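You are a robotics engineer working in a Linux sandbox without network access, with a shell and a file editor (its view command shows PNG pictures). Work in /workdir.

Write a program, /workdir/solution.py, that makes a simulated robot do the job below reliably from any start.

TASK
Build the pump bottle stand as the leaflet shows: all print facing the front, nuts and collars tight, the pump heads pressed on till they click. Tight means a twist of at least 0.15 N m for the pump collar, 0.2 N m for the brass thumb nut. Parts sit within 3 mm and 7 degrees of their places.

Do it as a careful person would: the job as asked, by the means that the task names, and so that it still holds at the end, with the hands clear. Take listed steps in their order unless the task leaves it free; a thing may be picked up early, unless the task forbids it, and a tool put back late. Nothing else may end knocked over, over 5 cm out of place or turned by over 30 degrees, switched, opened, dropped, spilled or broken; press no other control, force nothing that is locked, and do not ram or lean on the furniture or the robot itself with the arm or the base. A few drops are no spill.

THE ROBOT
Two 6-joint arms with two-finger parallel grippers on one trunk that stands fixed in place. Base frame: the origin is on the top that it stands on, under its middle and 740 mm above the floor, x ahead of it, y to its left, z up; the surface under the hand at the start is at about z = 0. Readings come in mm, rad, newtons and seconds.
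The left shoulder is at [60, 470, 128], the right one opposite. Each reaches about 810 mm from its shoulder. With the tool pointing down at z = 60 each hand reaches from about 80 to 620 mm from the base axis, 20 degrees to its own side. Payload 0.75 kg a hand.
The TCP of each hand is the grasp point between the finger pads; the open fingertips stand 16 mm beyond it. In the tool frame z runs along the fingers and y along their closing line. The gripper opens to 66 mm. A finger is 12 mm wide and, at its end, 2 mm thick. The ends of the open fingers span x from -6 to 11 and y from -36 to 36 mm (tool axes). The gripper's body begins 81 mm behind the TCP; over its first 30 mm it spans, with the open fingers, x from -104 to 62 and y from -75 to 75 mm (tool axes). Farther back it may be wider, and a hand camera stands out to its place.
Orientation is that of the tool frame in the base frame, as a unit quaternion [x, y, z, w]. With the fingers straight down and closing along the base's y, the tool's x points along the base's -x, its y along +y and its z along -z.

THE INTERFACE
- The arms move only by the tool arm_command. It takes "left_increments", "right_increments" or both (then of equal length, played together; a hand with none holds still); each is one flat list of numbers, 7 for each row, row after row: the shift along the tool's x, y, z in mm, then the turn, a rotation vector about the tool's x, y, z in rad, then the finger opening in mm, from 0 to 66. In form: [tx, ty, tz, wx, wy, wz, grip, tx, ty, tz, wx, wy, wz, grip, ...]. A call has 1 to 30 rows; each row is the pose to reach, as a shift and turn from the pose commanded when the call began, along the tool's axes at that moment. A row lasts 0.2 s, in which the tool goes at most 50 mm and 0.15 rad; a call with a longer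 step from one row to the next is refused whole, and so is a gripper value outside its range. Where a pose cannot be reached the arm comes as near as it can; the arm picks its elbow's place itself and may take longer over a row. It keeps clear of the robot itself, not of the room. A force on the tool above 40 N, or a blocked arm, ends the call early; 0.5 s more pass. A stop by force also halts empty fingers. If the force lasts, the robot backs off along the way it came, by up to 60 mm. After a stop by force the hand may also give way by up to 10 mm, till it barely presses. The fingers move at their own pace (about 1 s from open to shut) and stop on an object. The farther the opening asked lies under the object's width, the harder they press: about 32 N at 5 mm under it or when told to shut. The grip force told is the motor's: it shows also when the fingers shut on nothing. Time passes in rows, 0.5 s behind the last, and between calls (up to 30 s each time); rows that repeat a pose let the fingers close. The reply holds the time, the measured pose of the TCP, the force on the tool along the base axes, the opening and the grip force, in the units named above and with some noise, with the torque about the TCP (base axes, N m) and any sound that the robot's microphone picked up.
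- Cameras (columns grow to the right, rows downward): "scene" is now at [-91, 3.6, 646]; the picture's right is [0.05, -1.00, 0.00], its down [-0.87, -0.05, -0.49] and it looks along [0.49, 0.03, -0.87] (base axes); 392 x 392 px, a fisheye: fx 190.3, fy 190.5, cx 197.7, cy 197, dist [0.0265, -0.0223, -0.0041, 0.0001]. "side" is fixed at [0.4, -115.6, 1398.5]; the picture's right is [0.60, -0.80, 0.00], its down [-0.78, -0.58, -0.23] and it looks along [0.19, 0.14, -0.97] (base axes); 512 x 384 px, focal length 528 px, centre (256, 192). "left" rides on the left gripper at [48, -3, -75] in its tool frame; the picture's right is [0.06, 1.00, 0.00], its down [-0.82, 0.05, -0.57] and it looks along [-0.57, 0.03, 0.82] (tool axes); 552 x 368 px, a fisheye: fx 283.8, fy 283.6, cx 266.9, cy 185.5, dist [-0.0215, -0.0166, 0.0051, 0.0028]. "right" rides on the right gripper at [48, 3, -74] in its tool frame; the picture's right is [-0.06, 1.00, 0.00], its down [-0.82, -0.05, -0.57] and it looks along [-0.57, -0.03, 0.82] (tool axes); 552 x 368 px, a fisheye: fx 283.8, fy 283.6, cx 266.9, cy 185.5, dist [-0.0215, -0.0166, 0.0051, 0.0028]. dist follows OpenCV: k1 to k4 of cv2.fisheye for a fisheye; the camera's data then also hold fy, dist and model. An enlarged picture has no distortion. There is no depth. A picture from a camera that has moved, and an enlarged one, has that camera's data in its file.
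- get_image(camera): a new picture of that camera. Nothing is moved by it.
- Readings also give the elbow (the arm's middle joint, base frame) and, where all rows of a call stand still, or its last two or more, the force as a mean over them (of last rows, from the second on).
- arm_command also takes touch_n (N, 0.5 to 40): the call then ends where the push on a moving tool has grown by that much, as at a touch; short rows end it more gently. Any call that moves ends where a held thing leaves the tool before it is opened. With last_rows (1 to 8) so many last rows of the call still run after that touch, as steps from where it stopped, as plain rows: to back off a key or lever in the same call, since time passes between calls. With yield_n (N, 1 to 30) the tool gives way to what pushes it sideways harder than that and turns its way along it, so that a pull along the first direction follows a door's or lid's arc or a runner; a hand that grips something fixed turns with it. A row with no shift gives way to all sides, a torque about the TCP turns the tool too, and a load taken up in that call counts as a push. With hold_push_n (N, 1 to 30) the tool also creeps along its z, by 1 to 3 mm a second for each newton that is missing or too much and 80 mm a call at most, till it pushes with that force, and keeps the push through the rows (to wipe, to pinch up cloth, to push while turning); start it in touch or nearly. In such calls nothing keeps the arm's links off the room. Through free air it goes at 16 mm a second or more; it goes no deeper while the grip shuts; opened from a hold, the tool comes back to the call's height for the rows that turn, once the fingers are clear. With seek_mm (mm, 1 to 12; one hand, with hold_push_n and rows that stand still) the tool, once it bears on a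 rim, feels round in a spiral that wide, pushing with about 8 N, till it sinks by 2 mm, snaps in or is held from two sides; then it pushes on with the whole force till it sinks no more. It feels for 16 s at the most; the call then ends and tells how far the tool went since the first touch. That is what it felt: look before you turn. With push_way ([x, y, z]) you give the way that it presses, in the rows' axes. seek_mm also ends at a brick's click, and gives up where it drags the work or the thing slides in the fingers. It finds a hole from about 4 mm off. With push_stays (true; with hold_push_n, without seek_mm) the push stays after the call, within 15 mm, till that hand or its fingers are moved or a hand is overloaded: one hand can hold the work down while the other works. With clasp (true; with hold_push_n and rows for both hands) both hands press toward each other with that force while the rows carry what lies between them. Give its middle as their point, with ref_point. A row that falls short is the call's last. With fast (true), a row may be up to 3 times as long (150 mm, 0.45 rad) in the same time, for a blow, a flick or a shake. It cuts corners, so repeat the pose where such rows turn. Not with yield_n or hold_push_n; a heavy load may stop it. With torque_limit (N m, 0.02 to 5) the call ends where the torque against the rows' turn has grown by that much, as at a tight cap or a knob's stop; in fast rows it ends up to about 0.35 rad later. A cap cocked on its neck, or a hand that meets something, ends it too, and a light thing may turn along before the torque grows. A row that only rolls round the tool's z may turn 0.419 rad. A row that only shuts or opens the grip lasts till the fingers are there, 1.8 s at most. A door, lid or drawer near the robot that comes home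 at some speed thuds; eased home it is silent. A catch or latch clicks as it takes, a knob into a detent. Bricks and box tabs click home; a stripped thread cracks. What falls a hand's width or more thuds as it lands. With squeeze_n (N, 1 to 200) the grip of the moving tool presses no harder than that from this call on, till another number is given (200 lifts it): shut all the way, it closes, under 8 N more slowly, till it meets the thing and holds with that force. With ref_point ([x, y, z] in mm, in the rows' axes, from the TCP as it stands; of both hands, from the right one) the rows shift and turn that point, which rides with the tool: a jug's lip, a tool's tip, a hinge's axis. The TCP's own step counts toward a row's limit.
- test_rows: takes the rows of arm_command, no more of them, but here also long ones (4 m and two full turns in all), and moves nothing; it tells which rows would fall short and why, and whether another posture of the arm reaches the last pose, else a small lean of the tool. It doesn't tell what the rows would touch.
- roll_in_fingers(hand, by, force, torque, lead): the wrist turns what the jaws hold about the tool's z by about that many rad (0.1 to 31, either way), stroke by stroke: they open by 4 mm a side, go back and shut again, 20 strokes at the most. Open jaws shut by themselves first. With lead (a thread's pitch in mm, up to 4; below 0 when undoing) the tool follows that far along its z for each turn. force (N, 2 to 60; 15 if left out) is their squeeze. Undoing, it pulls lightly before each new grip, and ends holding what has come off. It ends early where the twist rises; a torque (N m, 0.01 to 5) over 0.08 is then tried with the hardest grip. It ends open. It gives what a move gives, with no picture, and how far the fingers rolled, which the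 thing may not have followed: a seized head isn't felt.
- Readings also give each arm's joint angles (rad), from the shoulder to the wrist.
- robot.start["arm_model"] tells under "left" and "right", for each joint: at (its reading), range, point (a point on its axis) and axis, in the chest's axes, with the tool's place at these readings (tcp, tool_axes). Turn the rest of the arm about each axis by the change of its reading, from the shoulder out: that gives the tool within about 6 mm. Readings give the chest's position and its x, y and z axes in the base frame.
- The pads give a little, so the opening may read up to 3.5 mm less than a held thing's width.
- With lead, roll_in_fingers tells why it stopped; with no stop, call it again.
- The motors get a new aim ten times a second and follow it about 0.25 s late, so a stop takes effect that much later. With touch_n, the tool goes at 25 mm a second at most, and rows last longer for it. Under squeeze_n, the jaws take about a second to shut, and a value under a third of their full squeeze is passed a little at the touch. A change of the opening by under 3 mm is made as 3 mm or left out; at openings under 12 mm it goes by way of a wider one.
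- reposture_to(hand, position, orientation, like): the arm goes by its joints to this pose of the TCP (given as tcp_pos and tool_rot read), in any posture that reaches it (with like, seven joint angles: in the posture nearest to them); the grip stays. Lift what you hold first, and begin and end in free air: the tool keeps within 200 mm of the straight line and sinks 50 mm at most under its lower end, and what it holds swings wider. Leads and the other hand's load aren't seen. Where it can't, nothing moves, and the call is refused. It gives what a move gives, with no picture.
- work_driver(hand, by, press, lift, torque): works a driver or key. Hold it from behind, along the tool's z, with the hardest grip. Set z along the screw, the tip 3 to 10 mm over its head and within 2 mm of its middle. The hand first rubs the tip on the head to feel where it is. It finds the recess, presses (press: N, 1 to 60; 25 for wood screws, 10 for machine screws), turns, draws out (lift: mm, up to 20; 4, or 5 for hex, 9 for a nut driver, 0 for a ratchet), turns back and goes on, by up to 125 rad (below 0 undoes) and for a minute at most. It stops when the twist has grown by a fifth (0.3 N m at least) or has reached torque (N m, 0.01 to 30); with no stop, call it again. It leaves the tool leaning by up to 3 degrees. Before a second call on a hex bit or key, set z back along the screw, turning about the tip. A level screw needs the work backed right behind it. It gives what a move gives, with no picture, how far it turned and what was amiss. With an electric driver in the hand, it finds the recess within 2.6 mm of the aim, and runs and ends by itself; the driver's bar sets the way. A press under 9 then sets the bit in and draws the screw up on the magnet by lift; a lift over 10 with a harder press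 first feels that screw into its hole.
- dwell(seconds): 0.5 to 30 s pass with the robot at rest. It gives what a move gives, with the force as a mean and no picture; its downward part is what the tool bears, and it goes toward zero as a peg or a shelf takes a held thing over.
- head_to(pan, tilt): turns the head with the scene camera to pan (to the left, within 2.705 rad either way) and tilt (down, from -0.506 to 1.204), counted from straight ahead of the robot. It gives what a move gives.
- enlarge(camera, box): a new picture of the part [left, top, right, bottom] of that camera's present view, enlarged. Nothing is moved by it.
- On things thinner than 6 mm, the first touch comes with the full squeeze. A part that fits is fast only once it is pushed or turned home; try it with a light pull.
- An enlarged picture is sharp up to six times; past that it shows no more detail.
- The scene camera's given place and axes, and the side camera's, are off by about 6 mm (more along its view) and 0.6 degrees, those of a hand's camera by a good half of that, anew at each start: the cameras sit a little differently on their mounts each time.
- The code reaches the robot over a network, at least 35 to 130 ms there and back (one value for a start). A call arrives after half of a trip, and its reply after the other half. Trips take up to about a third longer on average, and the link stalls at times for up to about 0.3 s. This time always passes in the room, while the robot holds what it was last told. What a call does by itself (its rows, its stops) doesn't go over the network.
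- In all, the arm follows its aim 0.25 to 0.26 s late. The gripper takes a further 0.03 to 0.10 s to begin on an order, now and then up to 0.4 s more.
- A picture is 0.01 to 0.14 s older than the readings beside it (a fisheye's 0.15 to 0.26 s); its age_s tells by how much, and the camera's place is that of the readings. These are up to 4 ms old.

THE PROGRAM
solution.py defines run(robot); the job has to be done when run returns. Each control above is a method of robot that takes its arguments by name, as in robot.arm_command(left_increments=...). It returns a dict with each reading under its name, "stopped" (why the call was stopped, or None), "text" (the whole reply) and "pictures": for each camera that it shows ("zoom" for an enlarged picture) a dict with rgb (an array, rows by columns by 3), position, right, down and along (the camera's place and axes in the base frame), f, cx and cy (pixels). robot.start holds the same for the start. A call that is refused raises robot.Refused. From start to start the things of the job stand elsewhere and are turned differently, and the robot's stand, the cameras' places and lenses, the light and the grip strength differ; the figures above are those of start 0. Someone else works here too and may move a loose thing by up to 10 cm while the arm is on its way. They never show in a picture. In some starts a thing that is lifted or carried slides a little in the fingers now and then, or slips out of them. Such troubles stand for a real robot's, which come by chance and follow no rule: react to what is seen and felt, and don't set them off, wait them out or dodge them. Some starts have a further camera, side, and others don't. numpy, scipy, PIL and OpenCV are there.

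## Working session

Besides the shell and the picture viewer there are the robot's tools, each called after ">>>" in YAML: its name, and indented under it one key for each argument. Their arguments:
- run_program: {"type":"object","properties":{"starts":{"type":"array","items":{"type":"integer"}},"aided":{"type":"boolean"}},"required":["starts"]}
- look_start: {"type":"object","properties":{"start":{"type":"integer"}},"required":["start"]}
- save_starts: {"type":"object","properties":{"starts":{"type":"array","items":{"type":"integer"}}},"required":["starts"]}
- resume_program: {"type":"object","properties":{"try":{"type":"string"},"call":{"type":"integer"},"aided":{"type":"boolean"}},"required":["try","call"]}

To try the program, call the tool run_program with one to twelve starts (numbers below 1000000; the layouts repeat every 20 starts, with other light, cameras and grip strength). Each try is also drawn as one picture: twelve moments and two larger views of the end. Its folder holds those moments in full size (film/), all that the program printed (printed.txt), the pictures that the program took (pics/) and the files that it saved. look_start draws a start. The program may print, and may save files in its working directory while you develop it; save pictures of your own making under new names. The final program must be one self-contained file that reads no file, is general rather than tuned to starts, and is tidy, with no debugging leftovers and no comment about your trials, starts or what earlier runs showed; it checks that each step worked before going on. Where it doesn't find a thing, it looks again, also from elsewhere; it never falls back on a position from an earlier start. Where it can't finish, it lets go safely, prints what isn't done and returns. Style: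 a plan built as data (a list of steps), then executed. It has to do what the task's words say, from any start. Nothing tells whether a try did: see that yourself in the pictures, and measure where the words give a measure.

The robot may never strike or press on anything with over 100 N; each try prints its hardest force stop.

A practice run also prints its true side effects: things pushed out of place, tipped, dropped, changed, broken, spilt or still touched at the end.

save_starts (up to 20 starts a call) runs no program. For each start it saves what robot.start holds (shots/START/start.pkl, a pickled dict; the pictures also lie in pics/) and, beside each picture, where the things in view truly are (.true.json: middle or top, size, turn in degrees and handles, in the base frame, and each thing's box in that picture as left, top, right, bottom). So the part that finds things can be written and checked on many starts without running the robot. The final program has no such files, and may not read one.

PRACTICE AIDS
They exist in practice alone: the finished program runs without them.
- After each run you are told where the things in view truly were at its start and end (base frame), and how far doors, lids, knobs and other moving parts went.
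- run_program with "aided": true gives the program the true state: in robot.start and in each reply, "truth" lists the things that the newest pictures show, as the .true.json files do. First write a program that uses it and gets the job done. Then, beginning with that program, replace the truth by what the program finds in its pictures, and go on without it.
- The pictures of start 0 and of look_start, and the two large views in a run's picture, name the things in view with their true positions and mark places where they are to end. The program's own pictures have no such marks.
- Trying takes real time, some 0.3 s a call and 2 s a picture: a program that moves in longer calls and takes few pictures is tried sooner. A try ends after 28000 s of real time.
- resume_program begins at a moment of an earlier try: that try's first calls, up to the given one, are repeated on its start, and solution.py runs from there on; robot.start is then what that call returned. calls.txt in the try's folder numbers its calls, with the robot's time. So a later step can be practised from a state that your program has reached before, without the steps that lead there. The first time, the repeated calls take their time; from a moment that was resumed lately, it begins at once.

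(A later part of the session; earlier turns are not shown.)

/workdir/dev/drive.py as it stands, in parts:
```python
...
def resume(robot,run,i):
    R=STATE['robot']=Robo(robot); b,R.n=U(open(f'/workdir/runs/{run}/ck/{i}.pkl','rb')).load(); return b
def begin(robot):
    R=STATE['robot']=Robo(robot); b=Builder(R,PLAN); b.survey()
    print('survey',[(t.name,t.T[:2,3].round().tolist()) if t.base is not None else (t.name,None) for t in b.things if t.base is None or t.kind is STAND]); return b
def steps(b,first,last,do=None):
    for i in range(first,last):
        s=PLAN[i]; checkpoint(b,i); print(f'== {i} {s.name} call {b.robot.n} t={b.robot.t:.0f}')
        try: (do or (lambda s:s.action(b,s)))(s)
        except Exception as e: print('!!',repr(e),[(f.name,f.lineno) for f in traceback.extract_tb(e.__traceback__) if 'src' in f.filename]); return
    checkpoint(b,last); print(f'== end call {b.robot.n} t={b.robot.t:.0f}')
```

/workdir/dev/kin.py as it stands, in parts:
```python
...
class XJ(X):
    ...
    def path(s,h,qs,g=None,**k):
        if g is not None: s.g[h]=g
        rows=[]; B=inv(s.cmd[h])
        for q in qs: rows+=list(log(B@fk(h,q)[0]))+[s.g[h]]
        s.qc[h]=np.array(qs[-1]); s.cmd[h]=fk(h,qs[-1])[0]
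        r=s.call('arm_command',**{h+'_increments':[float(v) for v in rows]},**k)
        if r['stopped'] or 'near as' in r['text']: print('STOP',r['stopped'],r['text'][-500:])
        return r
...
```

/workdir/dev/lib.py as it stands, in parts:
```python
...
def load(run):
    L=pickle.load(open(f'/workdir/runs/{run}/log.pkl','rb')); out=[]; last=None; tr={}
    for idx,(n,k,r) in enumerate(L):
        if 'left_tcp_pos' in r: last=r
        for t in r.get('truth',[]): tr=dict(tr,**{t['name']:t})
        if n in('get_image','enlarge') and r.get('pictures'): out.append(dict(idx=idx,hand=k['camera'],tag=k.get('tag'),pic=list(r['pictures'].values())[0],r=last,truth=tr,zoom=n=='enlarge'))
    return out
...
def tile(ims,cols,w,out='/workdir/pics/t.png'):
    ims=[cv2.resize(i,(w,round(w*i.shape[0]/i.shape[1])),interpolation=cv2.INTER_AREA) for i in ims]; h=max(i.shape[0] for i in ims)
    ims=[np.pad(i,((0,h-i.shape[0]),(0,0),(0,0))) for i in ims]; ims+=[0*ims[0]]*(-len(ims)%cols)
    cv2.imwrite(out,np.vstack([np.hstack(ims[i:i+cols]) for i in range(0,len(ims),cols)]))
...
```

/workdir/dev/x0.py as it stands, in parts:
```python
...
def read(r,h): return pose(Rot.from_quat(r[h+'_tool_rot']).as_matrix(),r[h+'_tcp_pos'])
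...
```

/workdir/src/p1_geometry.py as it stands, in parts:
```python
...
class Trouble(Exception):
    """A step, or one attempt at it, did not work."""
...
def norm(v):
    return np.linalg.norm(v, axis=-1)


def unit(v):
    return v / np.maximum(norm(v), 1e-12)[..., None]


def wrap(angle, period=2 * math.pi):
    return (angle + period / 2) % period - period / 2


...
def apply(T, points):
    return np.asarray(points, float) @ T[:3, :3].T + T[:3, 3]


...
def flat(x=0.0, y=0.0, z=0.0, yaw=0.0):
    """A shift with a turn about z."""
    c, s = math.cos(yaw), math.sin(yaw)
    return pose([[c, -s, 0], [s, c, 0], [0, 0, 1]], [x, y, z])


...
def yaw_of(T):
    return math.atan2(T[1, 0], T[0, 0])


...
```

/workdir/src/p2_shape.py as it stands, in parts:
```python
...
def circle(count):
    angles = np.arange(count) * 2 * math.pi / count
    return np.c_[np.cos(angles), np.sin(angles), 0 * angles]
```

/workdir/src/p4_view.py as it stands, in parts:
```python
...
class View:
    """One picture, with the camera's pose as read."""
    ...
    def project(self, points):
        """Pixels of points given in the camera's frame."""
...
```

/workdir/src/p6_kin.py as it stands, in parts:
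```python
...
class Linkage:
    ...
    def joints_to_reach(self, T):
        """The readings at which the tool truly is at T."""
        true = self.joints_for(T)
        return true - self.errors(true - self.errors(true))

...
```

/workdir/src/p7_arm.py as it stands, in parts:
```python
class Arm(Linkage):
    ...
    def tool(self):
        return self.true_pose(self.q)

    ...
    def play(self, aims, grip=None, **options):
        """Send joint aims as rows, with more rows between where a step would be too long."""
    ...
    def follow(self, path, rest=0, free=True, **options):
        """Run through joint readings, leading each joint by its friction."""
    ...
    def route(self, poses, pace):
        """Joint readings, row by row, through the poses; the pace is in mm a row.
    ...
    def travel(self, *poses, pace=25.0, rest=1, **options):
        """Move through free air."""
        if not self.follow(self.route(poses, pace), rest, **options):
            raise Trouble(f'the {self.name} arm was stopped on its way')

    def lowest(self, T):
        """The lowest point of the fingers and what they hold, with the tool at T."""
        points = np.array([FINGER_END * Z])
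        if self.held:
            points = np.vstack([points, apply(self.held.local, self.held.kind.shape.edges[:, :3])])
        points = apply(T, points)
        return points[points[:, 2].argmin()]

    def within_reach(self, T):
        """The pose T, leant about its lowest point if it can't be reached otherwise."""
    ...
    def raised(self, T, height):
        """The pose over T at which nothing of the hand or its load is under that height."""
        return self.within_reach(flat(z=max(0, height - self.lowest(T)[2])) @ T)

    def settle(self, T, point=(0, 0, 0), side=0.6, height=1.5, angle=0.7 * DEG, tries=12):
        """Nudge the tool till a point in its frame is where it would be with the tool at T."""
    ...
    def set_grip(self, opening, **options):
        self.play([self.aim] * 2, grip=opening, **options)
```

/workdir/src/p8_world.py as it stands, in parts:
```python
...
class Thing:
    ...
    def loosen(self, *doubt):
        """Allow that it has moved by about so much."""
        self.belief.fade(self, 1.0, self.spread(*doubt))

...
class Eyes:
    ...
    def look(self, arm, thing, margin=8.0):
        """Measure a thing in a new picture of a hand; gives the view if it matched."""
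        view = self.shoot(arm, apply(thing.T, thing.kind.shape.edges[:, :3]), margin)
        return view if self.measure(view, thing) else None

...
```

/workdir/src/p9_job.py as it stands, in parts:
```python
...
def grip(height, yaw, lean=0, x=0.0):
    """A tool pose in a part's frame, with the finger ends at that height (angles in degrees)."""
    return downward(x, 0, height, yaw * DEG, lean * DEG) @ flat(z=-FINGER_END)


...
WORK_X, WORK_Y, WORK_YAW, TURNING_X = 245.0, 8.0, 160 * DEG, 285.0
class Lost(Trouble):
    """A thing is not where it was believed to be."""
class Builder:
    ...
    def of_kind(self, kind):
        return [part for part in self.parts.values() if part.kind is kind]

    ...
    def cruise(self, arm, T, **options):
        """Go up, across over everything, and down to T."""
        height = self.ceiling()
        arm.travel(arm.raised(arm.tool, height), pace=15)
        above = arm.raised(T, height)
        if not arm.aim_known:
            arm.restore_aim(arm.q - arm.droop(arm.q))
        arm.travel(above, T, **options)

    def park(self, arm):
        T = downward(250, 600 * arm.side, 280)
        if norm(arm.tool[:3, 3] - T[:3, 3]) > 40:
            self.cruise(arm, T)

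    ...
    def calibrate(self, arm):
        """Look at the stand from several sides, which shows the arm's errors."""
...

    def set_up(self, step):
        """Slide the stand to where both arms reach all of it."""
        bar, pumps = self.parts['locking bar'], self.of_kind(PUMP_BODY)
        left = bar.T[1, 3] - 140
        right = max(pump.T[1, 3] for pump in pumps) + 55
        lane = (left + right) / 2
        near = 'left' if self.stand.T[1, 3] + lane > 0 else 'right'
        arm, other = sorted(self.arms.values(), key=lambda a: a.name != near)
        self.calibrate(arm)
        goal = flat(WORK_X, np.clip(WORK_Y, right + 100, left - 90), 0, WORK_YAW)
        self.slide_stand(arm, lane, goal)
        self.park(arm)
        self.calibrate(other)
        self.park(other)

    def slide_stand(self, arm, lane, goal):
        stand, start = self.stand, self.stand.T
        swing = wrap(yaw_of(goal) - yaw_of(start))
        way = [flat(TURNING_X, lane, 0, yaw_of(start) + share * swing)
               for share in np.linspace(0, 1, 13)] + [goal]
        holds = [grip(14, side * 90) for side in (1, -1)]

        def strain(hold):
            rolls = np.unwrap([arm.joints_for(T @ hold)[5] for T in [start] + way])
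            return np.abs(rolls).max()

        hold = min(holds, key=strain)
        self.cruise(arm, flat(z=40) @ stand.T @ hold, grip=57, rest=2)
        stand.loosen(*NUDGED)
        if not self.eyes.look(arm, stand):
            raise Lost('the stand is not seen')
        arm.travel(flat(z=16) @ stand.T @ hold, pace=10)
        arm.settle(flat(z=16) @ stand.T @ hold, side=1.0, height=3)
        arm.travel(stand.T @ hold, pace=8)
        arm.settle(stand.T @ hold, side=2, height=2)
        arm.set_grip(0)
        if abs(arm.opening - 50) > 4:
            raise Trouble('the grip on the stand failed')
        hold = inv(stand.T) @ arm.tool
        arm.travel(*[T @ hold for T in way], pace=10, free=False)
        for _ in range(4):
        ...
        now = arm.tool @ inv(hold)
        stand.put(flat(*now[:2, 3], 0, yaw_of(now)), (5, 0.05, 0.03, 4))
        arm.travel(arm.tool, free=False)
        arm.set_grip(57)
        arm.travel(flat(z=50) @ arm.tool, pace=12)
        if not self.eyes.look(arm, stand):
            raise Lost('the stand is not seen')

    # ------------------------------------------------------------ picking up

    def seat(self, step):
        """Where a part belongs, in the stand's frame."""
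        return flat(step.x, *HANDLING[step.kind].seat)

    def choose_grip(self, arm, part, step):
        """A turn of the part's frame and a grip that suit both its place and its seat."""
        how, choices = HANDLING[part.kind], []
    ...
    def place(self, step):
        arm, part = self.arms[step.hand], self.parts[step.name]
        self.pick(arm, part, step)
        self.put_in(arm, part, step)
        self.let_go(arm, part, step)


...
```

```bash
cd /workdir; ls runs/015_start103/film runs/015_start103/ov; python3 - <<'E'
import sys; sys.path.insert(0,'/workdir/dev')
from lib import *
f=sorted(glob.glob('runs/015_start103/film/*')); o=sorted(glob.glob('runs/015_start103/ov/*'))
tile([cv2.imread(x) for x in f[-3:]+o[-1:]],2,560)
E
```

```text
runs/015_start103/film:
00_0s.png
01_6s.png
02_6s.png
03_37s.png
04_43s.png
05_48s.png
06_55s.png
07_60s.png
08_65s.png
09_71s.png
10_79s.png
11_79s.png

runs/015_start103/ov:
0011_001.jpg
0014_002.jpg
0017_003.jpg
0020_004.jpg
0023_005.jpg
0026_006.jpg
```

View /workdir/pics/t.png

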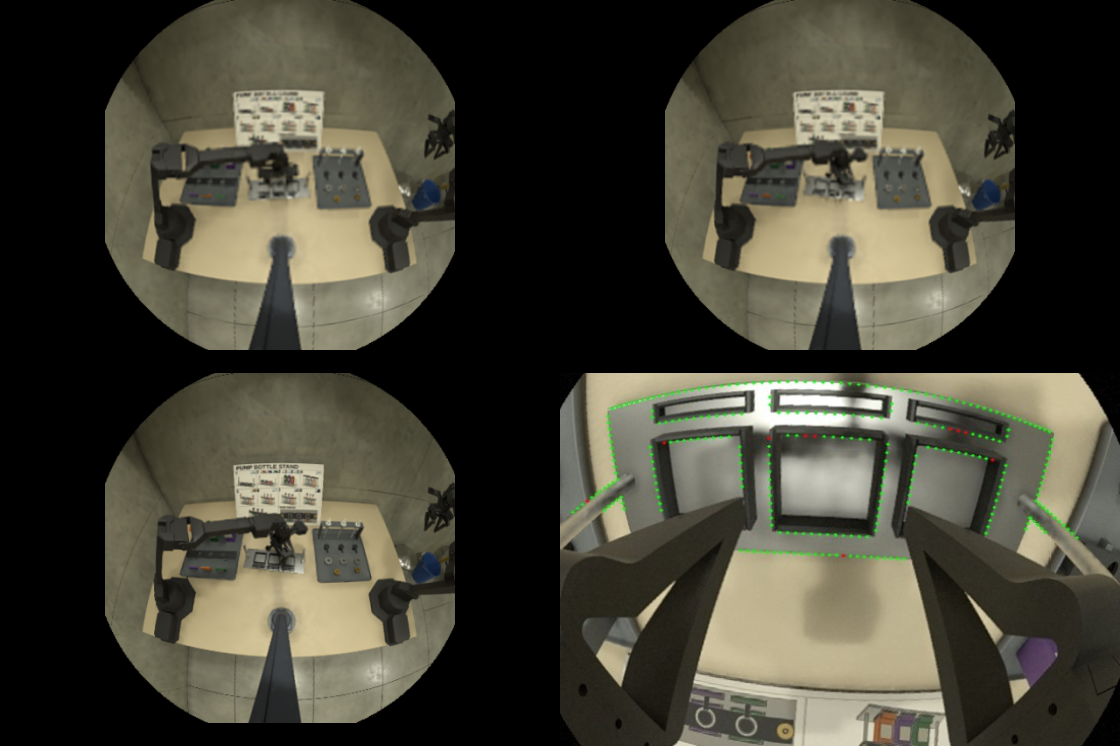

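```bash
cd /workdir; python3 - <<'E'
p='/workdir/src/p9_job.py'; s=open(p).read()
old=s[s.index("    def set_up(self"):s.index("    # ------------------------------------------------------------ picking up")]
new='''    def set_up(self, step):
        """Walk the stand, post by post, to where both arms reach all of it."""
        for arm in self.arms.values():
            self.calibrate(arm)
            self.park(arm)
        left = self.parts['locking bar'].T[1, 3] - 140
        right = max(pump.T[1, 3] for pump in self.of_kind(PUMP_BODY)) + 55
        goal = flat(WORK_X, np.clip(WORK_Y, right + 100, left - 90), 0, WORK_YAW)
        posts = np.array([-POST_X * X, POST_X * X])
        for _ in range(16):
            T, aim = self.stand.T, goal
            swing = wrap(WORK_YAW - yaw_of(T))
            if abs(swing) > 25 * DEG:
                stride = (35 + 25 * abs(T[0, 0])) * DEG
                yaw = yaw_of(T) + np.clip(swing, -stride, stride)
                across = min(1, 1.5 * abs(math.sin(yaw)))
                aim = flat(TURNING_X, across * (left + right) / 2, 0, yaw)
            off = norm(apply(aim, posts) - apply(T, posts))
            print('   stand', T[:2, 3], yaw_of(T) / DEG, off)
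            if aim is goal and off.max() < 10:
                return
            self.drag_post(posts[off.argmax()], apply(aim, posts[off.argmax()]))
        raise Trouble('the stand does not get to its place')

    def drag_post(self, post, place):
        """Pull one post to a place; the stand swings about its other end."""
        stand = self.stand

        def over(point, height=0.0):
            lean = np.clip((point[0] - 180) / 250, 0, 1) * 25
            return flat(*point[:2], height) @ grip(46, 0, lean) @ flat(-2)

        start = apply(stand.T, post)
        arm, other = sorted(self.arms.values(), key=lambda a: max(
            norm(point - a.shoulder) for point in (start, place)))
        self.park(other)
        self.cruise(arm, arm.within_reach(over(start, 105)), grip=44, rest=2)
        self.see_stand(arm, (2, 0, 0, 1))
        start = apply(stand.T, post)
        arm.travel(arm.within_reach(over(start, 60)), over(start), pace=12)
        arm.settle(over(start), side=2.5, height=5, angle=3 * DEG)
        arm.set_grip(0)
        if arm.opening < 5:
            raise Lost('the grip on a post failed')
        arm.travel(over(place), pace=10, free=False)
        for _ in range(3):
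            if norm((over(place) - arm.tool)[:2, 3]) > 4:
                arm.play([arm.aim + 0.8 * (arm.joints_to_reach(over(place)) - arm.q)] * 2)
        end = place + (arm.tool - over(place))[:3, 3] * [1, 1, 0]
        print('   drag', start, place, end, 'strain', arm.strain(), arm.force)
        arm.travel(over(end), free=False)
        arm.set_grip(44)
        tail = apply(stand.T, -1.1 * post)
        for point in np.linspace(start, end, 20):
            ahead = unit(point - tail)
            tail = point - 2.1 * POST_X * ahead
        yaw = math.atan2(*(ahead * np.sign(post[0]))[1::-1])
        stand.put(flat(*end[:2], 0, yaw) @ flat(*-post), (8, 0.05, 0.03, 4))
        arm.travel(arm.within_reach(over(end, 115)), pace=15, rest=2)
        self.see_stand(arm, (0, 0, 0, 0))

    def see_stand(self, arm, doubt):
        self.stand.loosen(*doubt)
        if not self.eyes.look(arm, self.stand):
            raise Lost('the stand is not seen')

'''
s=s.replace(old,new)
s=s.replace("""        arm.travel(arm.raised(arm.tool, height), pace=15)
        above""","""        if arm.lowest(arm.tool)[2] < height - 8:
            arm.travel(arm.raised(arm.tool, height), pace=15)
        above""")
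open(p,'w').write(s)
E
grep -n "def place" -A3 src/p9_job.py; sed -i 's/        self.pick(arm, part, step)/        self.park(self.arms["right" if step.hand == "left" else "left"])\n&/' src/p9_job.py
```

```text
335:    def place(self, step):
336-        arm, part = self.arms[step.hand], self.parts[step.name]
337-        self.pick(arm, part, step)
338-        self.put_in(arm, part, step)
```

>>> run_program:
  starts: [103]

```text
start 103: the program ran to its end; ended at 111 s after 37 calls; force stops 0; side effects: none; picture: runs/016_start103/film.png
truly, at the start (base frame, mm): bottle stand middle [258.0, 15.0, 62.0], turned -86.0 degrees; shampoo bottle middle [383.0, 330.0, 65.0], turned -91.0 degrees; shampoo sign middle [207.0, 263.0, 17.0], turned -91.0 degrees; pump body middle [390.0, -200.0, 72.0], turned -90.0 degrees; conditioner bottle middle [382.0, 246.0, 65.0], turned -91.0 degrees; conditioner sign middle [209.0, 403.0, 17.0], turned -91.0 degrees; pump body middle [390.0, -270.0, 72.0], turned -90.0 degrees; body wash bottle middle [385.0, 414.0, 65.0], turned -91.0 degrees; body wash sign middle [208.0, 333.0, 17.0], turned -91.0 degrees; pump body middle [390.0, -340.0, 72.0], turned -90.0 degrees; locking bar middle [283.0, 332.0, 18.0], turned -91.0 degrees; pump collar middle [255.0, -200.0, 13.0], turned -90.0 degrees; pump head middle [314.0, -200.0, 17.0], turned -90.0 degrees; pump collar middle [255.0, -270.0, 13.0], turned -90.0 degrees; pump head middle [314.0, -270.0, 17.0], turned -90.0 degrees; pump collar middle [255.0, -340.0, 13.0], turned -90.0 degrees
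truly, at the end (base frame, mm): bottle stand middle [284.0, 9.0, 62.0], turned -96.0 degrees; shampoo bottle middle [383.0, 330.0, 65.0], turned -91.0 degrees; shampoo sign middle [207.0, 263.0, 17.0], turned -91.0 degrees; pump body middle [390.0, -200.0, 72.0], turned -90.0 degrees; conditioner bottle middle [382.0, 246.0, 65.0], turned -91.0 degrees; conditioner sign middle [209.0, 403.0, 17.0], turned -91.0 degrees; pump body middle [390.0, -270.0, 72.0], turned -90.0 degrees; body wash bottle middle [385.0, 414.0, 65.0], turned -91.0 degrees; body wash sign middle [208.0, 333.0, 17.0], turned -91.0 degrees; pump body middle [390.0, -340.0, 72.0], turned -90.0 degrees; locking bar middle [283.0, 332.0, 18.0], turned -91.0 degrees; pump collar middle [255.0, -200.0, 13.0], turned -90.0 degrees; pump head middle [314.0, -200.0, 17.0], turned -90.0 degrees; pump collar middle [255.0, -270.0, 13.0], turned -90.0 degrees; pump head middle [314.0, -270.0, 17.0], turned -90.0 degrees; pump collar middle [255.0, -340.0, 13.0], turned -90.0 degrees
survey [('stand', [258.0, 12.0])]
== 0 stand call 7 t=6
   [10] see stand: ok 0.98 s1.4 d=[ -1.8 -11.3   3.4] [-2.3 -0.7 -0.7]
   [12] see stand: ok 0.99 s1.2 d=[0.2 0.6 0.4] [-0.1 -0.4 -0. ]
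   [14] see stand: ok 0.95 s1.7 d=[-1.4  0.3  0.1] [-0.1 -0.1 -0.1]
   [16] see stand: ok 0.94 s1.2 d=[1.  0.3 0.7] [ 0.1 -0.1 -0.1]
   [18] see stand: ok 0.97 s0.9 d=[-0.1 -0.   0.5] [ 0. -0.  0.]
   [22] see stand: ok 0.99 s1.9 d=[-17.   -4.3   5.6] [ 0.5  3.2 -0. ]
   [24] see stand: ok 0.94 s1.7 d=[-1.3  0.1  0.2] [0.3 0.2 0.2]
   [26] see stand: ok 0.90 s1.3 d=[-0.2 -0.6 -0.2] [ 0.1 -0.1 -0.1]
   [28] see stand: ok 0.93 s1.5 d=[-1.  -0.2  1.2] [0.  0.1 0.1]
   [31] see stand: ok 0.97 s1.9 d=[ 0.4 -0.9  0.6] [-0.  -0.  -0.1]
   stand [253.48  14.09] -86.81128033540752 [103.72  46.19]
   [34] see stand: ok 0.99 s0.7 d=[ 0.1  0.8 -0.2] [-0.1  0.   0.1]
   [35] settle True 0 calls miss [ 0.5 -1.8  1.3] -> [ 0.5 -1.8  1.3] 0.6deg strain 1.3
   [36] grip 0 -> 9.7 force 30.7
   [37] arm_command stopped=stopped in row 11 (left hand): the held thing left the tool; the commanded pose is now the measured one: left joints allow a turn about the tool's z of: [4.189, -1.92] | stopped in row 11 (left hand): the held thing left the tool; the commanded pose is now the measured one
!! Trouble('the left arm was stopped on its way') [('set_up', 164), ('drag_post', 187), ('travel', 117)]
```

```bash
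cd /workdir; cat > solution.py <<'E'
import sys; sys.path.insert(0,'/workdir/dev')
from drive import *
def run(robot):
    b=resume(robot,'016_start103',0); R=b.robot; a=b.arms['left']; b.calibrate(a); st=b.stand
    post=-POST_X*X; start=apply(st.T,post)
    over=lambda p,h=0,yaw=0:flat(*p[:2],h)@grip(46,yaw,0)@flat(-3)
    def show(tag):
        r=R.get_image(camera='left'); t=[x for x in r['truth'] if x['name']=='bottle stand']
        print(tag,'tool',a.tool[:3,3].round(),'open',a.opening,a.reply['left_grip_force'],'F',a.force,'strain',round(a.strain()),t and(apply(flat(*t[0]['centre'][:2],0,t[0]['yaw']*DEG),post).round(),t[0]['yaw']))
    for yaw,d in((0,X),(-90,-X)):
        b.cruise(a,over(start,105,yaw),grip=44,rest=2); b.see_stand(a,(20,0,0,8)); start=apply(st.T,post)
        a.travel(over(start,0,yaw),pace=12); a.settle(over(start,0,yaw),side=1.5,height=4); a.set_grip(0); show('grip')
        for k in range(1,7):
            ok=a.follow(a.route([over(start+d*18*k,0,yaw)],8),1,False) if 0 else a.play([a.aim+(a.joints_to_reach(over(start+d*18*k,0,yaw))-a.joints_to_reach(over(start+d*18*(k-1),0,yaw)))*s for s in(.5,1,1)])
            show(k)
            if not ok: break
        start=a.tool[:3,3]; a.travel(a.tool,free=False); a.set_grip(44); a.travel(flat(z=105)@a.tool)
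        t=[x for x in R.get_image(camera='scene')['truth'] if x['name']=='bottle stand'][0]; st.put(flat(*t['centre'][:2],0,t['yaw']*DEG),(6,.05,.03,2)); start=apply(st.T,post)
E
```

```text
(no output)
```

>>> resume_program:
  try: "016_start103"
  call: 7
  aided: true

```text
start 103: the program ran to its end; ended at 69 s after 48 calls; force stops 0; side effects: none; picture: runs/017_start103/film.png
truly, at the start (base frame, mm): bottle stand middle [258.0, 15.0, 62.0], turned -86.0 degrees; shampoo bottle middle [383.0, 330.0, 65.0], turned -91.0 degrees; shampoo sign middle [207.0, 263.0, 17.0], turned -91.0 degrees; pump body middle [390.0, -200.0, 72.0], turned -90.0 degrees; conditioner bottle middle [382.0, 246.0, 65.0], turned -91.0 degrees; conditioner sign middle [209.0, 403.0, 17.0], turned -91.0 degrees; pump body middle [390.0, -270.0, 72.0], turned -90.0 degrees; body wash bottle middle [385.0, 414.0, 65.0], turned -91.0 degrees; body wash sign middle [208.0, 333.0, 17.0], turned -91.0 degrees; pump body middle [390.0, -340.0, 72.0], turned -90.0 degrees; locking bar middle [283.0, 332.0, 18.0], turned -91.0 degrees; pump collar middle [255.0, -200.0, 13.0], turned -90.0 degrees; pump head middle [314.0, -200.0, 17.0], turned -90.0 degrees; pump collar middle [255.0, -270.0, 13.0], turned -90.0 degrees; pump head middle [314.0, -270.0, 17.0], turned -90.0 degrees; pump collar middle [255.0, -340.0, 13.0], turned -90.0 degrees
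truly, at the end (base frame, mm): bottle stand middle [206.0, 23.0, 62.0], turned -66.0 degrees; shampoo bottle middle [383.0, 330.0, 65.0], turned -91.0 degrees; shampoo sign middle [207.0, 263.0, 17.0], turned -91.0 degrees; pump body middle [390.0, -200.0, 72.0], turned -90.0 degrees; conditioner bottle middle [382.0, 246.0, 65.0], turned -91.0 degrees; conditioner sign middle [209.0, 403.0, 17.0], turned -91.0 degrees; pump body middle [390.0, -270.0, 72.0], turned -90.0 degrees; body wash bottle middle [385.0, 414.0, 65.0], turned -91.0 degrees; body wash sign middle [208.0, 333.0, 17.0], turned -91.0 degrees; pump body middle [390.0, -340.0, 72.0], turned -90.0 degrees; locking bar middle [283.0, 332.0, 18.0], turned -91.0 degrees; pump collar middle [255.0, -200.0, 13.0], turned -90.0 degrees; pump head middle [314.0, -200.0, 17.0], turned -90.0 degrees; pump collar middle [255.0, -270.0, 13.0], turned -90.0 degrees; pump head middle [314.0, -270.0, 17.0], turned -90.0 degrees; pump collar middle [255.0, -340.0, 13.0], turned -90.0 degrees
   [10] see stand: ok 0.98 s1.5 d=[ -2.  -11.1   3.3] [-2.4 -0.6 -0.8]
   [12] see stand: ok 0.98 s1.3 d=[-0.3  0.1  0.2] [-0.2 -0.3  0. ]
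   [14] see stand: ok 0.96 s1.0 d=[-0.8  0.7  0.1] [ 0.  -0.1 -0. ]
   [16] see stand: ok 0.95 s1.1 d=[1.  0.2 0.7] [ 0.  -0.1  0.1]
   [19] see stand: ok 0.96 s1.2 d=[-0.1 -0.5  0.5] [-0. -0.  0.]
   [21] see stand: ok 0.99 s0.6 d=[ 0.3 -0.3 -0.1] [-0.1  0.   0.1]
   [22] settle True 0 calls miss [-0.2  1.1 -3.8] -> [-0.2  1.1 -3.8] 0.3deg strain 2.2
   [23] grip 0 -> 9.7 force 31.0
grip tool [255. 136.  65.] open 9.7 31.0 F [-0.3  1.3  8.1] strain 1 (array([250., 133.,   0.]), -86.0)
1 tool [263. 135.  63.] open 9.7 31.1 F [-16.2  13.6   3.7] strain 11 (array([255., 133.,   0.]), -87.0)
   [27] arm_command stopped=stopped in row 3 (left hand): the held thing left the tool; the commanded pose is now the measured one: left joints allow a turn about the tool's z of: [3.84, -2.094] | stopped in row 3 (left hand): the held thing left the tool; the commanded pose is now the measured one
2 tool [288. 136.  61.] open 0.0 23.9 F [ 0.7 -0.5  0.4] strain 10 (array([263., 133.,   0.]), -89.0)
   [30] grip 44 -> 44.4 force 0.0
   [35] see stand: ok 0.92 s0.6 d=[-2.1  2.1 -0.1] [-0.1 -0.   0.3]
   [36] settle True 1 calls miss [ 0.7 -1.4  2.7] -> [ 0.2 -1.5  3.2] 0.3deg strain 2.7
   [38] grip 0 -> 9.7 force 30.5
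grip tool [264. 133.  59.] open 9.7 30.5 F [-0.6  1.5  5.3] strain 3 (array([263., 133.,   0.]), -89.0)
1 tool [260. 135.  58.] open 9.9 31.1 F [ 15.7 -10.3   5. ] strain 14 (array([258., 134.,   0.]), -88.0)
2 tool [242. 138.  52.] open 9.9 30.9 F [14.8 -4.6  2.5] strain 17 (array([241., 135.,   0.]), -84.0)
3 tool [219. 138.  48.] open 9.9 31.4 F [11.1 -7.3 -0.5] strain 17 (array([216., 136.,   0.]), -79.0)
4 tool [199. 137.  46.] open 9.7 30.7 F [ 9.7 -9.2  0.6] strain 17 (array([198., 134.,   0.]), -75.0)
5 tool [179. 135.  46.] open 9.7 30.9 F [  8.8 -13.8  -4.4] strain 17 (array([177., 132.,   0.]), -70.0)
6 tool [161. 135.  46.] open 9.7 30.9 F [  8.5 -15.2  -3.9] strain 17 (array([158., 131.,   0.]), -66.0)
   [53] grip 44 -> 43.7 force 0.1
```

```bash
cd /workdir; python3 - <<'E'
import sys; sys.path.insert(0,'/workdir/dev')
from lib import *
for s in range(20):
    st=pickle.load(open(f'shots/{s}/start.pkl','rb')); v=View(st['pictures']['scene'])
    tr=json.load(open(glob.glob(f'shots/{s}/pics/*scene.true.json')[0])) if 0 else None
ims=[]
for s in (109,108,103):
    L=load(f'013_start{s}'); st=pickle.load(open(f'runs/013_start{s}/log.pkl','rb'))[0][2]
    for pic in (L[0]['pic'],st['pictures'].get('side')):
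        v=View(pic); im=cv2.resize(v.rgb[:,:,::-1],None,fx=3,fy=3,interpolation=cv2.INTER_CUBIC)
        x0={109:505,108:500,103:475}[s]
        for tilt,col in((0,(0,0,255)),(15,(0,255,0)),(30,(255,0,0))):
            for y in(-215,215):
                P=np.array([[x0+l*math.sin(tilt*DEG),y,l*math.cos(tilt*DEG)] for l in np.arange(0,341,20)])
                for p in v.project(apply(inv(v.T),P)): cv2.circle(im,tuple((p*3+1).astype(int)),2,col,-1)
        c=v.project(apply(inv(v.T),np.array([520.,0,120])))*3; c=np.clip(c,260,np.array(im.shape[1::-1])-260).astype(int) ; ims.append(im[c[1]-260:c[1]+260,c[0]-260:c[0]+260] if pic is L[0]['pic'] else im)
tile(ims[:4],2,600)
E
```

```text
(no output)
```

View /workdir/pics/t.png

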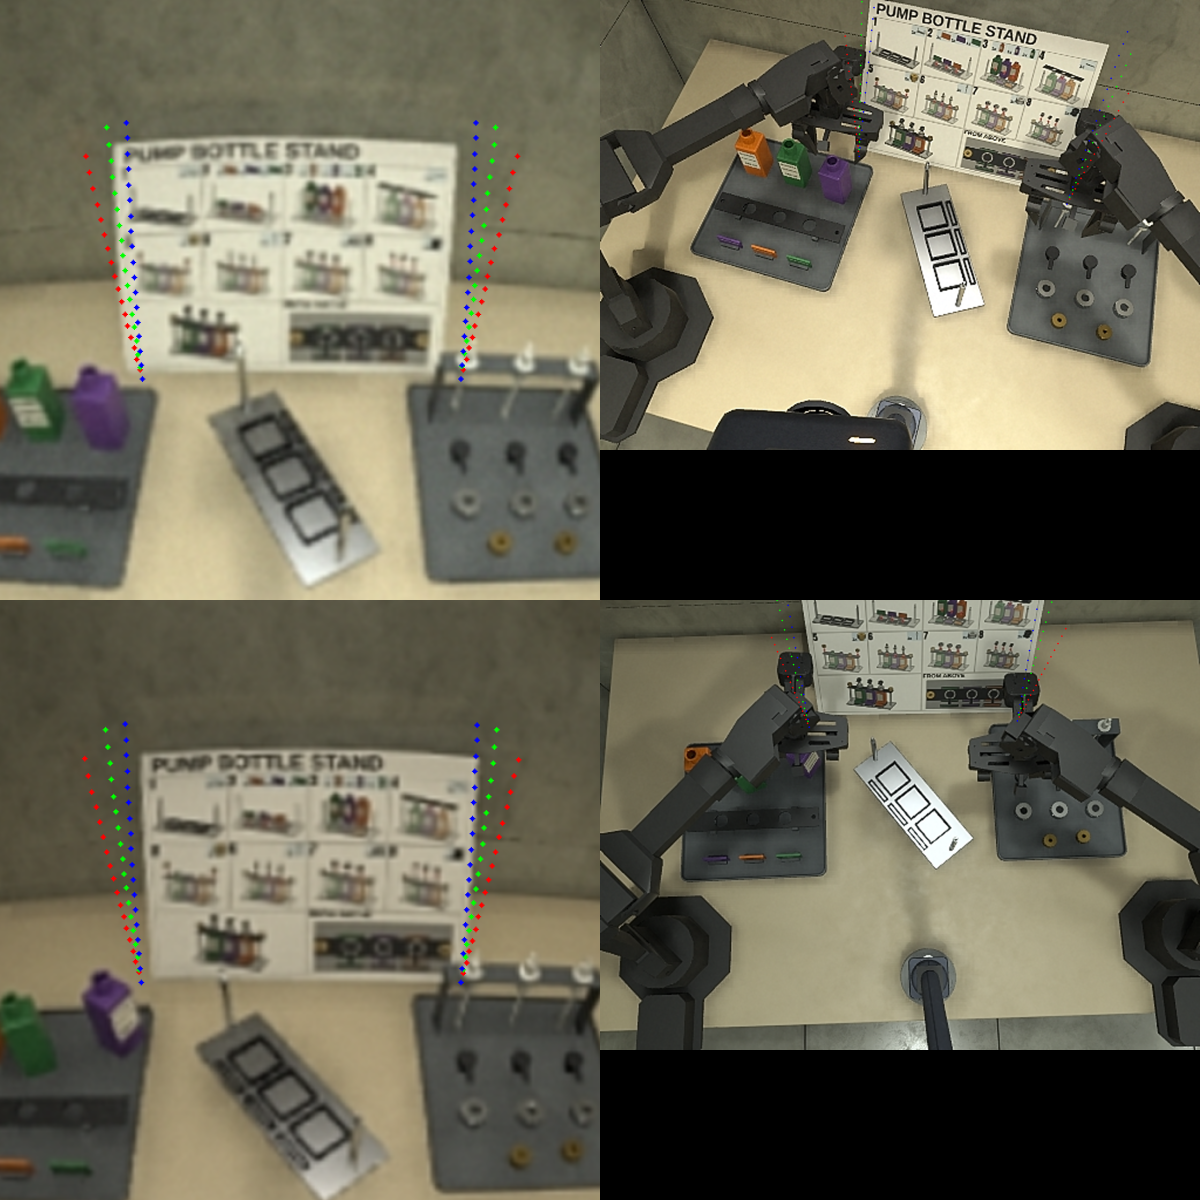

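```bash
cd /workdir; python3 - <<'E'
p='/workdir/src/p9_job.py'; s=open(p).read()
old=s[s.index("    def drag_post(self"):s.index("        tail = apply(stand.T, -1.1")]
new='''    def drag_post(self, post, place):
        """Pull one post to a place, along the jaws' line; the stand swings about its other end."""
        stand, start = self.stand, apply(self.stand.T, post)
        arm, other = sorted(self.arms.values(), key=lambda a: max(
            norm(point - a.shoulder) for point in (start, place)))
        facing = np.cross(place - start, Z)
        facing *= np.sign(facing @ (X + unit(start - arm.shoulder)))
        hold = grip(46, math.atan2(facing[1], facing[0]) / DEG) @ flat(-3)

        def over(point, height=0.0):
            return arm.within_reach(flat(*point[:2], height) @ hold)

        self.park(other)
        self.cruise(arm, over(start, 105), grip=44, rest=2)
        self.see_stand(arm, (2, 0, 0, 1))
        start = apply(stand.T, post)
        arm.travel(over(start, 60), over(start), pace=12)
        arm.settle(over(start), side=1.5, height=5, angle=3 * DEG)
        arm.set_grip(0)
        if arm.opening < 5:
            raise Lost('the grip on a post failed')
        arm.travel(over(place, 8), pace=10, free=False)
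        for _ in range(3):
            if norm((over(place) - arm.tool)[:2, 3]) > 4:
                arm.play([arm.aim + 0.8 * (arm.joints_to_reach(over(place)) - arm.q)] * 2)
        end = place + (arm.tool - over(place))[:3, 3] * [1, 1, 0]
        print('   drag', start, place, end, 'strain', arm.strain(), arm.force)
        arm.travel(over(end), free=False)
        arm.set_grip(44)
'''
s=s.replace(old,new)
s=s.replace("arm.travel(arm.within_reach(over(end, 115)), pace=15, rest=2)","arm.travel(over(end, 115), pace=15, rest=2)")
open(p,'w').write(s)
E
cat > solution.py <<'E'
import sys; sys.path.insert(0,'/workdir/dev')
from drive import *
def run(robot):
    b=begin(robot); steps(b,0,8)
E
```

```text
(no output)
```

>>> run_program:
  starts: [103]

```text
start 103: the program ran to its end; ended at 586 s after 363 calls; force stops 0; side effects: stand bottle2 is still touched; picture: runs/018_start103/film.png
truly, at the start (base frame, mm): bottle stand middle [258.0, 15.0, 62.0], turned -86.0 degrees; shampoo bottle middle [383.0, 330.0, 65.0], turned -91.0 degrees; shampoo sign middle [207.0, 263.0, 17.0], turned -91.0 degrees; pump body middle [390.0, -200.0, 72.0], turned -90.0 degrees; conditioner bottle middle [382.0, 246.0, 65.0], turned -91.0 degrees; conditioner sign middle [209.0, 403.0, 17.0], turned -91.0 degrees; pump body middle [390.0, -270.0, 72.0], turned -90.0 degrees; body wash bottle middle [385.0, 414.0, 65.0], turned -91.0 degrees; body wash sign middle [208.0, 333.0, 17.0], turned -91.0 degrees; pump body middle [390.0, -340.0, 72.0], turned -90.0 degrees; locking bar middle [283.0, 332.0, 18.0], turned -91.0 degrees; pump collar middle [255.0, -200.0, 13.0], turned -90.0 degrees; pump head middle [314.0, -200.0, 17.0], turned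 -90.0 degrees; pump collar middle [255.0, -270.0, 13.0], turned -90.0 degrees; pump head middle [314.0, -270.0, 17.0], turned -90.0 degrees; pump collar middle [255.0, -340.0, 13.0], turned -90.0 degrees
truly, at the end (base frame, mm): bottle stand middle [248.0, 10.0, 62.0], turned 160.0 degrees; shampoo bottle middle [307.0, -11.0, 69.0], turned -110.0 degrees; shampoo sign middle [320.0, 25.0, 21.0], turned -20.0 degrees; pump body middle [390.0, -200.0, 72.0], turned -90.0 degrees; conditioner bottle middle [249.0, 10.0, 69.0], turned -110.0 degrees; conditioner sign middle [261.0, 46.0, 21.0], turned -20.0 degrees; pump body middle [390.0, -270.0, 72.0], turned -90.0 degrees; body wash bottle middle [189.0, 36.0, 83.0], turned 151.0 degrees; body wash sign middle [203.0, 67.0, 21.0], turned -20.0 degrees; pump body middle [390.0, -340.0, 72.0], turned -90.0 degrees; locking bar middle [283.0, 332.0, 18.0], turned -91.0 degrees; pump collar middle [255.0, -200.0, 13.0], turned -90.0 degrees; pump head middle [314.0, -200.0, 17.0], turned -90.0 degrees; pump collar middle [255.0, -270.0, 13.0], turned -90.0 degrees; pump head middle [314.0, -270.0, 17.0], turned -90.0 degrees; pump collar middle [255.0, -340.0, 13.0], turned -90.0 degrees
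ok 0.96 s0.6 d=[-0.1 -0.3 -0. ] [ 0.1  0.  -0. ]
   [284] see body wash bottle: ok 0.97 s1.9 d=[ 0.1 -0.2 -0.5] [-0.1  0.   0.1]
   [284] settle True 0 calls miss [-0.7  0.7  1. ] -> [-0.7  0.7  1. ] 0.3deg strain 1.4
   [285] settle True 2 calls miss [0.1 0.2 1.5] -> [-0.1 -0.6  1.2] 0.3deg strain 1.0
   [288] grip 0 -> 23.0 force 31.3
   [290] see body wash bottle (held): ok 0.90 s0.9 d=[ 1.  -0.1  0.2] [-0.1 -0.5  0. ]
   [293] see body wash bottle (held): ok 0.61 s4.1 d=[-0.8 -0.4 -1.4] [-0.3  0.4 -0.5]
   [294] see stand: ok 0.94 s2.8 d=[-0.1  1.4 -0.1] [ 0.3 -0.1 -0. ]
   [296] see body wash bottle (held): ok 0.63 s1.4 d=[-0.4  0.2 -0.3] [ 0.   0.2 -0.5]
   [297] see stand: ok 0.87 s1.7 d=[ 0.1 -0.2 -0.4] [ 0.1 -0.  -0. ]
   [297] settle True 11 calls miss [ 0.7  1.2 -2.7] -> [-0.  -0.9  1.8] 0.3deg strain 3.8
   gap 0 13.363618441438497 [-2.18  4.34 13.36]
   [311] see body wash bottle (held): ok 0.62 s3.6 d=[-0.7 -0.7  0.9] [-0.6  0.3 -0.3]
   [312] see stand: ok 0.75 s1.4 d=[-0.1 -0.3  0.3] [-0.  0. -0.]
   [312] settle True 2 calls miss [-0.7 -1.4 -1.3] -> [-0.4  0.3 -2. ] 0.3deg strain 1.2
   gap 1 13.324027998840052 [-3.16  5.29 13.32]
   [317] see body wash bottle (held): ok 0.64 s2.6 d=[-0.9 -0.2 -0.1] [-0.5  0.3 -0.5]
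   [318] see stand: ok 0.66 s1.1 d=[ 0.3  0.2 -0. ] [-0. -0.  0.]
   [318] settle True 8 calls miss [-1.3  0.9 -1.3] -> [ 0.5  0.3 -1.5] 0.2deg strain 1.5
   gap 2 11.86455129277867 [-5.    5.57 11.86]
   [329] see body wash bottle (held): ok 0.59 s1.9 d=[-0.5 -0.3  0.3] [-0.4  0.1 -0.5]
   [330] see stand: ok 0.62 s1.5 d=[-0.5 -0.2  0.1] [-0.  0. -0.]
   [330] settle True 11 calls miss [-1.7 -0.2 -1. ] -> [ 0.5 -0.  -0.7] 0.4deg strain 2.4
   gap 3 12.330734413675046 [-2.05  5.56 12.33]
   [344] see body wash bottle (held): FAIL 0.38 s3.3 d=[-1.  -0.9  0.3] [0.1 0.  0.4]
   [345] see body wash bottle (held): ok 0.53 s1.3 d=[-0.7 -3.4  0.5] [-1.9  0.3 -2.6]
   [346] see stand: ok 0.62 s1.3 d=[ 0.4 -0.   0. ] [-0.  -0.   0.1]
   [346] settle False 12 calls miss [-3.  -3.8 -1.4] -> [0.4 2.3 1.9] 0.3deg strain 2.8
   gap 4 12.510971958052936 [-2.07  4.75 12.51]
   [361] see body wash bottle (held): ok 0.53 s1.5 d=[-0.1 -0.3  0.5] [-0.1  0.1 -0.4]
   [362] see stand: ok 0.56 s0.9 d=[-0.2  0.   0.2] [ 0.   0.  -0.1]
   [362] settle True 0 calls miss [ 0.2  0.2 -2.6] -> [ 0.2  0.2 -2.6] 0.4deg strain 0.4
   gap 5 12.78626386921008 [-1.25  3.76 12.78]
!! Trouble('the body wash bottle does not go in') [('place', 340), ('put_in', 324)]
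```

```bash
cd /workdir; grep -v "see stand: ok" runs/018_start103/printed.txt | cut -c1-150 | awk '/== 2/{f=1} /== 4/{f=0} /== 5/{f=1} /== 6/{f=0} !f' | head -90
```

```text
survey [('stand', [258.0, 12.0])]
== 0 stand call 7 t=6
   stand [252.76  13.77] -87.01846413357659 [104.19  45.63]
   [35] settle True 3 calls miss [ 0.7 -1.7  0.7] -> [-0.7  0.4  3.9] 0.3deg strain 4.2
   [39] grip 0 -> 9.7 force 31.4
   drag [247.63 131.25  -0.  ] [349.82 117.3    0.  ] [352.94 118.97   0.  ] strain 15.815811944063686 [-4.7 13.6 -4.8]
   [45] grip 44 -> 43.7 force 0.1
   stand [310.83  12.11] -111.06701740251735 [ 71.94 108.54]
   [51] settle True 0 calls miss [-0.5 -1.4 -0.5] -> [-0.5 -1.4 -0.5] 0.1deg strain 0.8
   [52] grip 0 -> 9.7 force 30.8
   drag [268.8  -97.26  -0.01] [178.01 -37.94   0.  ] [174.57 -38.84   0.  ] strain 14.631875413592335 [ -7.8 -20.9  -7.3]
   [57] grip 44 -> 43.7 force 0.1
   stand [257.49  41.25] -135.72057224079705 [149.54  63.19]
   [63] settle True 0 calls miss [-0.5  0.3 -2.3] -> [-0.5  0.3 -2.3] 0.5deg strain 1.3
   [64] grip 0 -> 9.7 force 30.4
   drag [343.22 124.46  -0.02] [401.67 -13.48   0.  ] [398.3 -13.1   0. ] strain 17.708046019736564 [-20.1  24.2 -11.6]
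   [68] grip 44 -> 44.2 force 0.0
   stand [281.43 -34.29] -169.4755065674969 [ 18.1  106.15]
   [74] settle True 0 calls miss [-1.2 -0.3 -0.4] -> [-1.2 -0.3 -0.4] 0.2deg strain 1.1
   [75] grip 0 -> 9.7 force 31.2
   drag [164.44 -56.72   0.02] [174.12  49.95   0.  ] [173.56  49.37   0.  ] strain 20.213082665758147 [-10.7 -18.2  -8.8]
   [80] grip 44 -> 43.7 force 0.2
   stand [284.4   21.68] 166.64253292527698 [50.93 35.48]
   [85] settle True 2 calls miss [-2.7  0.1 -0.9] -> [-0.8  0.8  2.1] 0.5deg strain 4.7
   [88] grip 0 -> 9.7 force 31.1
   drag [400.78  -4.72  -0.  ] [355.88 -32.36   0.  ] [357.89 -34.3    0.  ] strain 23.077713566353445 [21.1 19.6 -8.9]
   [92] grip 44 -> 43.7 force 0.0
   stand [247.13  12.41] 157.04874317990988 [ 1.25 10.97]
   [98] settle True 0 calls miss [-0.5  0.3  1.5] -> [-0.5  0.3  1.5] 0.3deg strain 1.0
   [99] grip 0 -> 9.7 force 31.8
   drag [137.97  57.36  -0.  ] [134.12  48.36   0.  ] [134.67  50.21   0.  ] strain 9.86615127627482 [-1.5 13.2 -7.6]
   [103] grip 44 -> 43.7 force 0.1
   stand [243.49   8.19] 159.12374652433147 [2.61 2.08]
== 1 shampoo sign call 105 t=240
   [108] see shampoo sign: ok 0.67 s1.7 d=[1.7 3.5 0.1] [-0.1 -0.1 -0.3]
   [110] see shampoo sign: ok 0.76 s1.6 d=[ 0.   0.4 -0.3] [-0.1 -0.1 -0.1]
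   [110] settle True 1 calls miss [-1.3 -0.4  0.3] -> [-0.1 -0.5  1.8] 0.2deg strain 2.2
   [112] settle True 0 calls miss [-0.6  0.2  0.1] -> [-0.6  0.2  0.1] 0.1deg strain 0.4
   [113] grip 0 -> 44.9 force 31.1
   [115] see shampoo sign (held): ok 0.99 s0.6 d=[-0.1  0.3 -0.6] [-0.3 -0.2  0. ]
   [118] see shampoo sign (held): ok 1.00 s0.4 d=[ 0.   0.1 -0.1] [0.2 0.  0.1]
   [121] see shampoo sign (held): ok 0.99 s0.5 d=[-0.  -0.1  0. ] [-0.2 -0.1 -0.1]
   [122] settle True 6 calls miss [0.9 0.6 0.2] -> [ 0.3 -0.7  1.8] 0.1deg strain 3.6
   gap 0 -0.5032865077525788 [ 0.15  0.53 -0.5 ]
   [130] grip 57 -> 56.8 force 0.1
   [132] see shampoo sign: ok 0.95 s2.6 d=[ 0.  -1.  -0.3] [-3.5 -0.4  0.1]
   seated True [ 0.03 -0.9  -0.25] 3.5518654236697675 0.13970995737738215
== 4 shampoo bottle call 205 t=366
   [208] see shampoo bottle: ok 0.98 s1.6 d=[-0.3  1.6  0.4] [ 0.   0.2 -0.9]
   [211] see shampoo bottle: ok 0.97 s1.2 d=[ 0.3 -0.1  0.3] [ 0.1 -0.  -0.2]
   [213] see shampoo bottle: ok 0.93 s0.6 d=[ 0.3 -0.4  0.2] [-0.1 -0.   0.1]
   [215] see shampoo bottle: ok 0.96 s1.3 d=[-0.2 -0.  -0.3] [ 0.  0. -0.]
   [215] settle True 0 calls miss [ 0.3 -0.   0.8] -> [ 0.3 -0.   0.8] 0.1deg strain 0.6
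   [216] settle True 0 calls miss [0.8 0.7 0.5] -> [0.8 0.7 0.5] 0.3deg strain 1.0
   [217] grip 0 -> 22.8 force 31.0
   [219] see shampoo bottle (held): ok 0.86 s0.3 d=[-0.3  0.1 -0.3] [-0.   0.1 -0.1]
   [222] see shampoo bottle (held): ok 0.75 s0.4 d=[-0.1  0.   0.1] [0.  0.1 0.1]
   [225] see shampoo bottle (held): ok 0.70 s0.3 d=[ 0.1 -0.1  0.1] [-0. -0.  0.]
   [226] settle True 3 calls miss [2.2 0.5 3.6] -> [ 0.1 -0.4  0.8] 0.2deg strain 3.1
   gap 0 1.128913269997458 [-0.12  1.02  1.13]
   [231] grip 35 -> 34.9 force 0.1
   [233] see shampoo bottle: ok 0.96 s0.6 d=[-0.2  0.3  1. ] [-0.1  0.1  0. ]
   seated True [-0.19  0.28  0.99] 0.1490187986610917 0.01338214015413857
== 6 body wash bottle call 271 t=475
   [275] see body wash bottle: ok 0.96 s2.1 d=[-0.8  0.4  0.6] [-0.   0.2  0.2]
   [278] see body wash bottle: ok 0.96 s0.8 d=[ 0.9  0.1 -0. ] [ 0.1 -0.   0.1]
   [280] see body wash bottle: ok 0.97 s0.7 d=[ 0.7 -0.1  0.2] [ 0.  -0.1 -0.1]
   [282] see body wash bottle: ok 0.96 s0.6 d=[-0.1 -0.3 -0. ] [ 0.1  0.  -0. ]
   [284] see body wash bottle: ok 0.97 s1.9 d=[ 0.1 -0.2 -0.5] [-0.1  0.   0.1]
   [284] settle True 0 calls miss [-0.7  0.7  1. ] -> [-0.7  0.7  1. ] 0.3deg strain 1.4
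   [285] settle True 2 calls miss [0.1 0.2 1.5] -> [-0.1 -0.6  1.2] 0.3deg strain 1.0
   [288] grip 0 -> 23.0 force 31.3
   [290] see body wash bottle (held): ok 0.90 s0.9 d=[ 1.  -0.1  0.2] [-0.1 -0.5  0. ]
   [293] see body wash bottle (held): ok 0.61 s4.1 d=[-0.8 -0.4 -1.4] [-0.3  0.4 -0.5]
   [296] see body wash bottle (held): ok 0.63 s1.4 d=[-0.4  0.2 -0.3] [ 0.   0.2 -0.5]
   [297] settle True 11 calls miss [ 0.7  1.2 -2.7] -> [-0.  -0.9  1.8] 0.3deg strain 3.8
   gap 0 13.363618441438497 [-2.18  4.34 13.36]
   [311] see body wash bottle (held): ok 0.62 s3.6 d=[-0.7 -0.7  0.9] [-0.6  0.3 -0.3]
   [312] settle True 2 calls miss [-0.7 -1.4 -1.3] -> [-0.4  0.3 -2. ] 0.3deg strain 1.2
   gap 1 13.324027998840052 [-3.16  5.29 13.32]
   [317] see body wash bottle (held): ok 0.64 s2.6 d=[-0.9 -0.2 -0.1] [-0.5  0.3 -0.5]
   [318] settle True 8 calls miss [-1.3  0.9 -1.3] -> [ 0.5  0.3 -1.5] 0.2deg strain 1.5
   gap 2 11.86455129277867 [-5.    5.57 11.86]
   [329] see body wash bottle (held): ok 0.59 s1.9 d=[-0.5 -0.3  0.3] [-0.4  0.1 -0.5]
   [330] settle True 11 calls miss [-1.7 -0.2 -1. ] -> [ 0.5 -0.  -0.7] 0.4deg strain 2.4
   gap 3 12.330734413675046 [-2.05  5.56 12.33]
   [344] see body wash bottle (held): FAIL 0.38 s3.3 d=[-1.  -0.9  0.3] [0.1 0.  0.4]
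   [345] see body wash bottle (held): ok 0.53 s1.3 d=[-0.7 -3.4  0.5] [-1.9  0.3 -2.6]
   [346] settle False 12 calls miss [-3.  -3.8 -1.4] -> [0.4 2.3 1.9] 0.3deg strain 2.8
   gap 4 12.510971958052936 [-2.07  4.75 12.51]
```

```bash
cd /workdir; cat > dev/ov.py <<'E'
import sys; sys.path.insert(0,'/workdir/dev')
from lib import *
run=glob.glob(f'/workdir/runs/{sys.argv[1]}*')[0]; cols=int(sys.argv[2]); w=int(sys.argv[3]); ims=[]
for a in sys.argv[4:]:
    lo,hi=(map(int,a.split('-')) if '-' in a else (int(a),int(a)))
    for f in sorted(glob.glob(run+'/ov/*')):
        n=int(os.path.basename(f)[:4])
        if lo<=n<=hi:
            im=cv2.imread(f); h,ww=im.shape[:2]; s=max(h,ww); im=np.pad(im,((0,s-h),(0,s-ww),(0,0))); cv2.putText(im,str(n),(5,30),0,1,(0,255,255),2); ims.append(im)
tile(ims,cols,w); print(len(ims))
E
python3 dev/ov.py 018 4 340 275-297
```

```text
10
```

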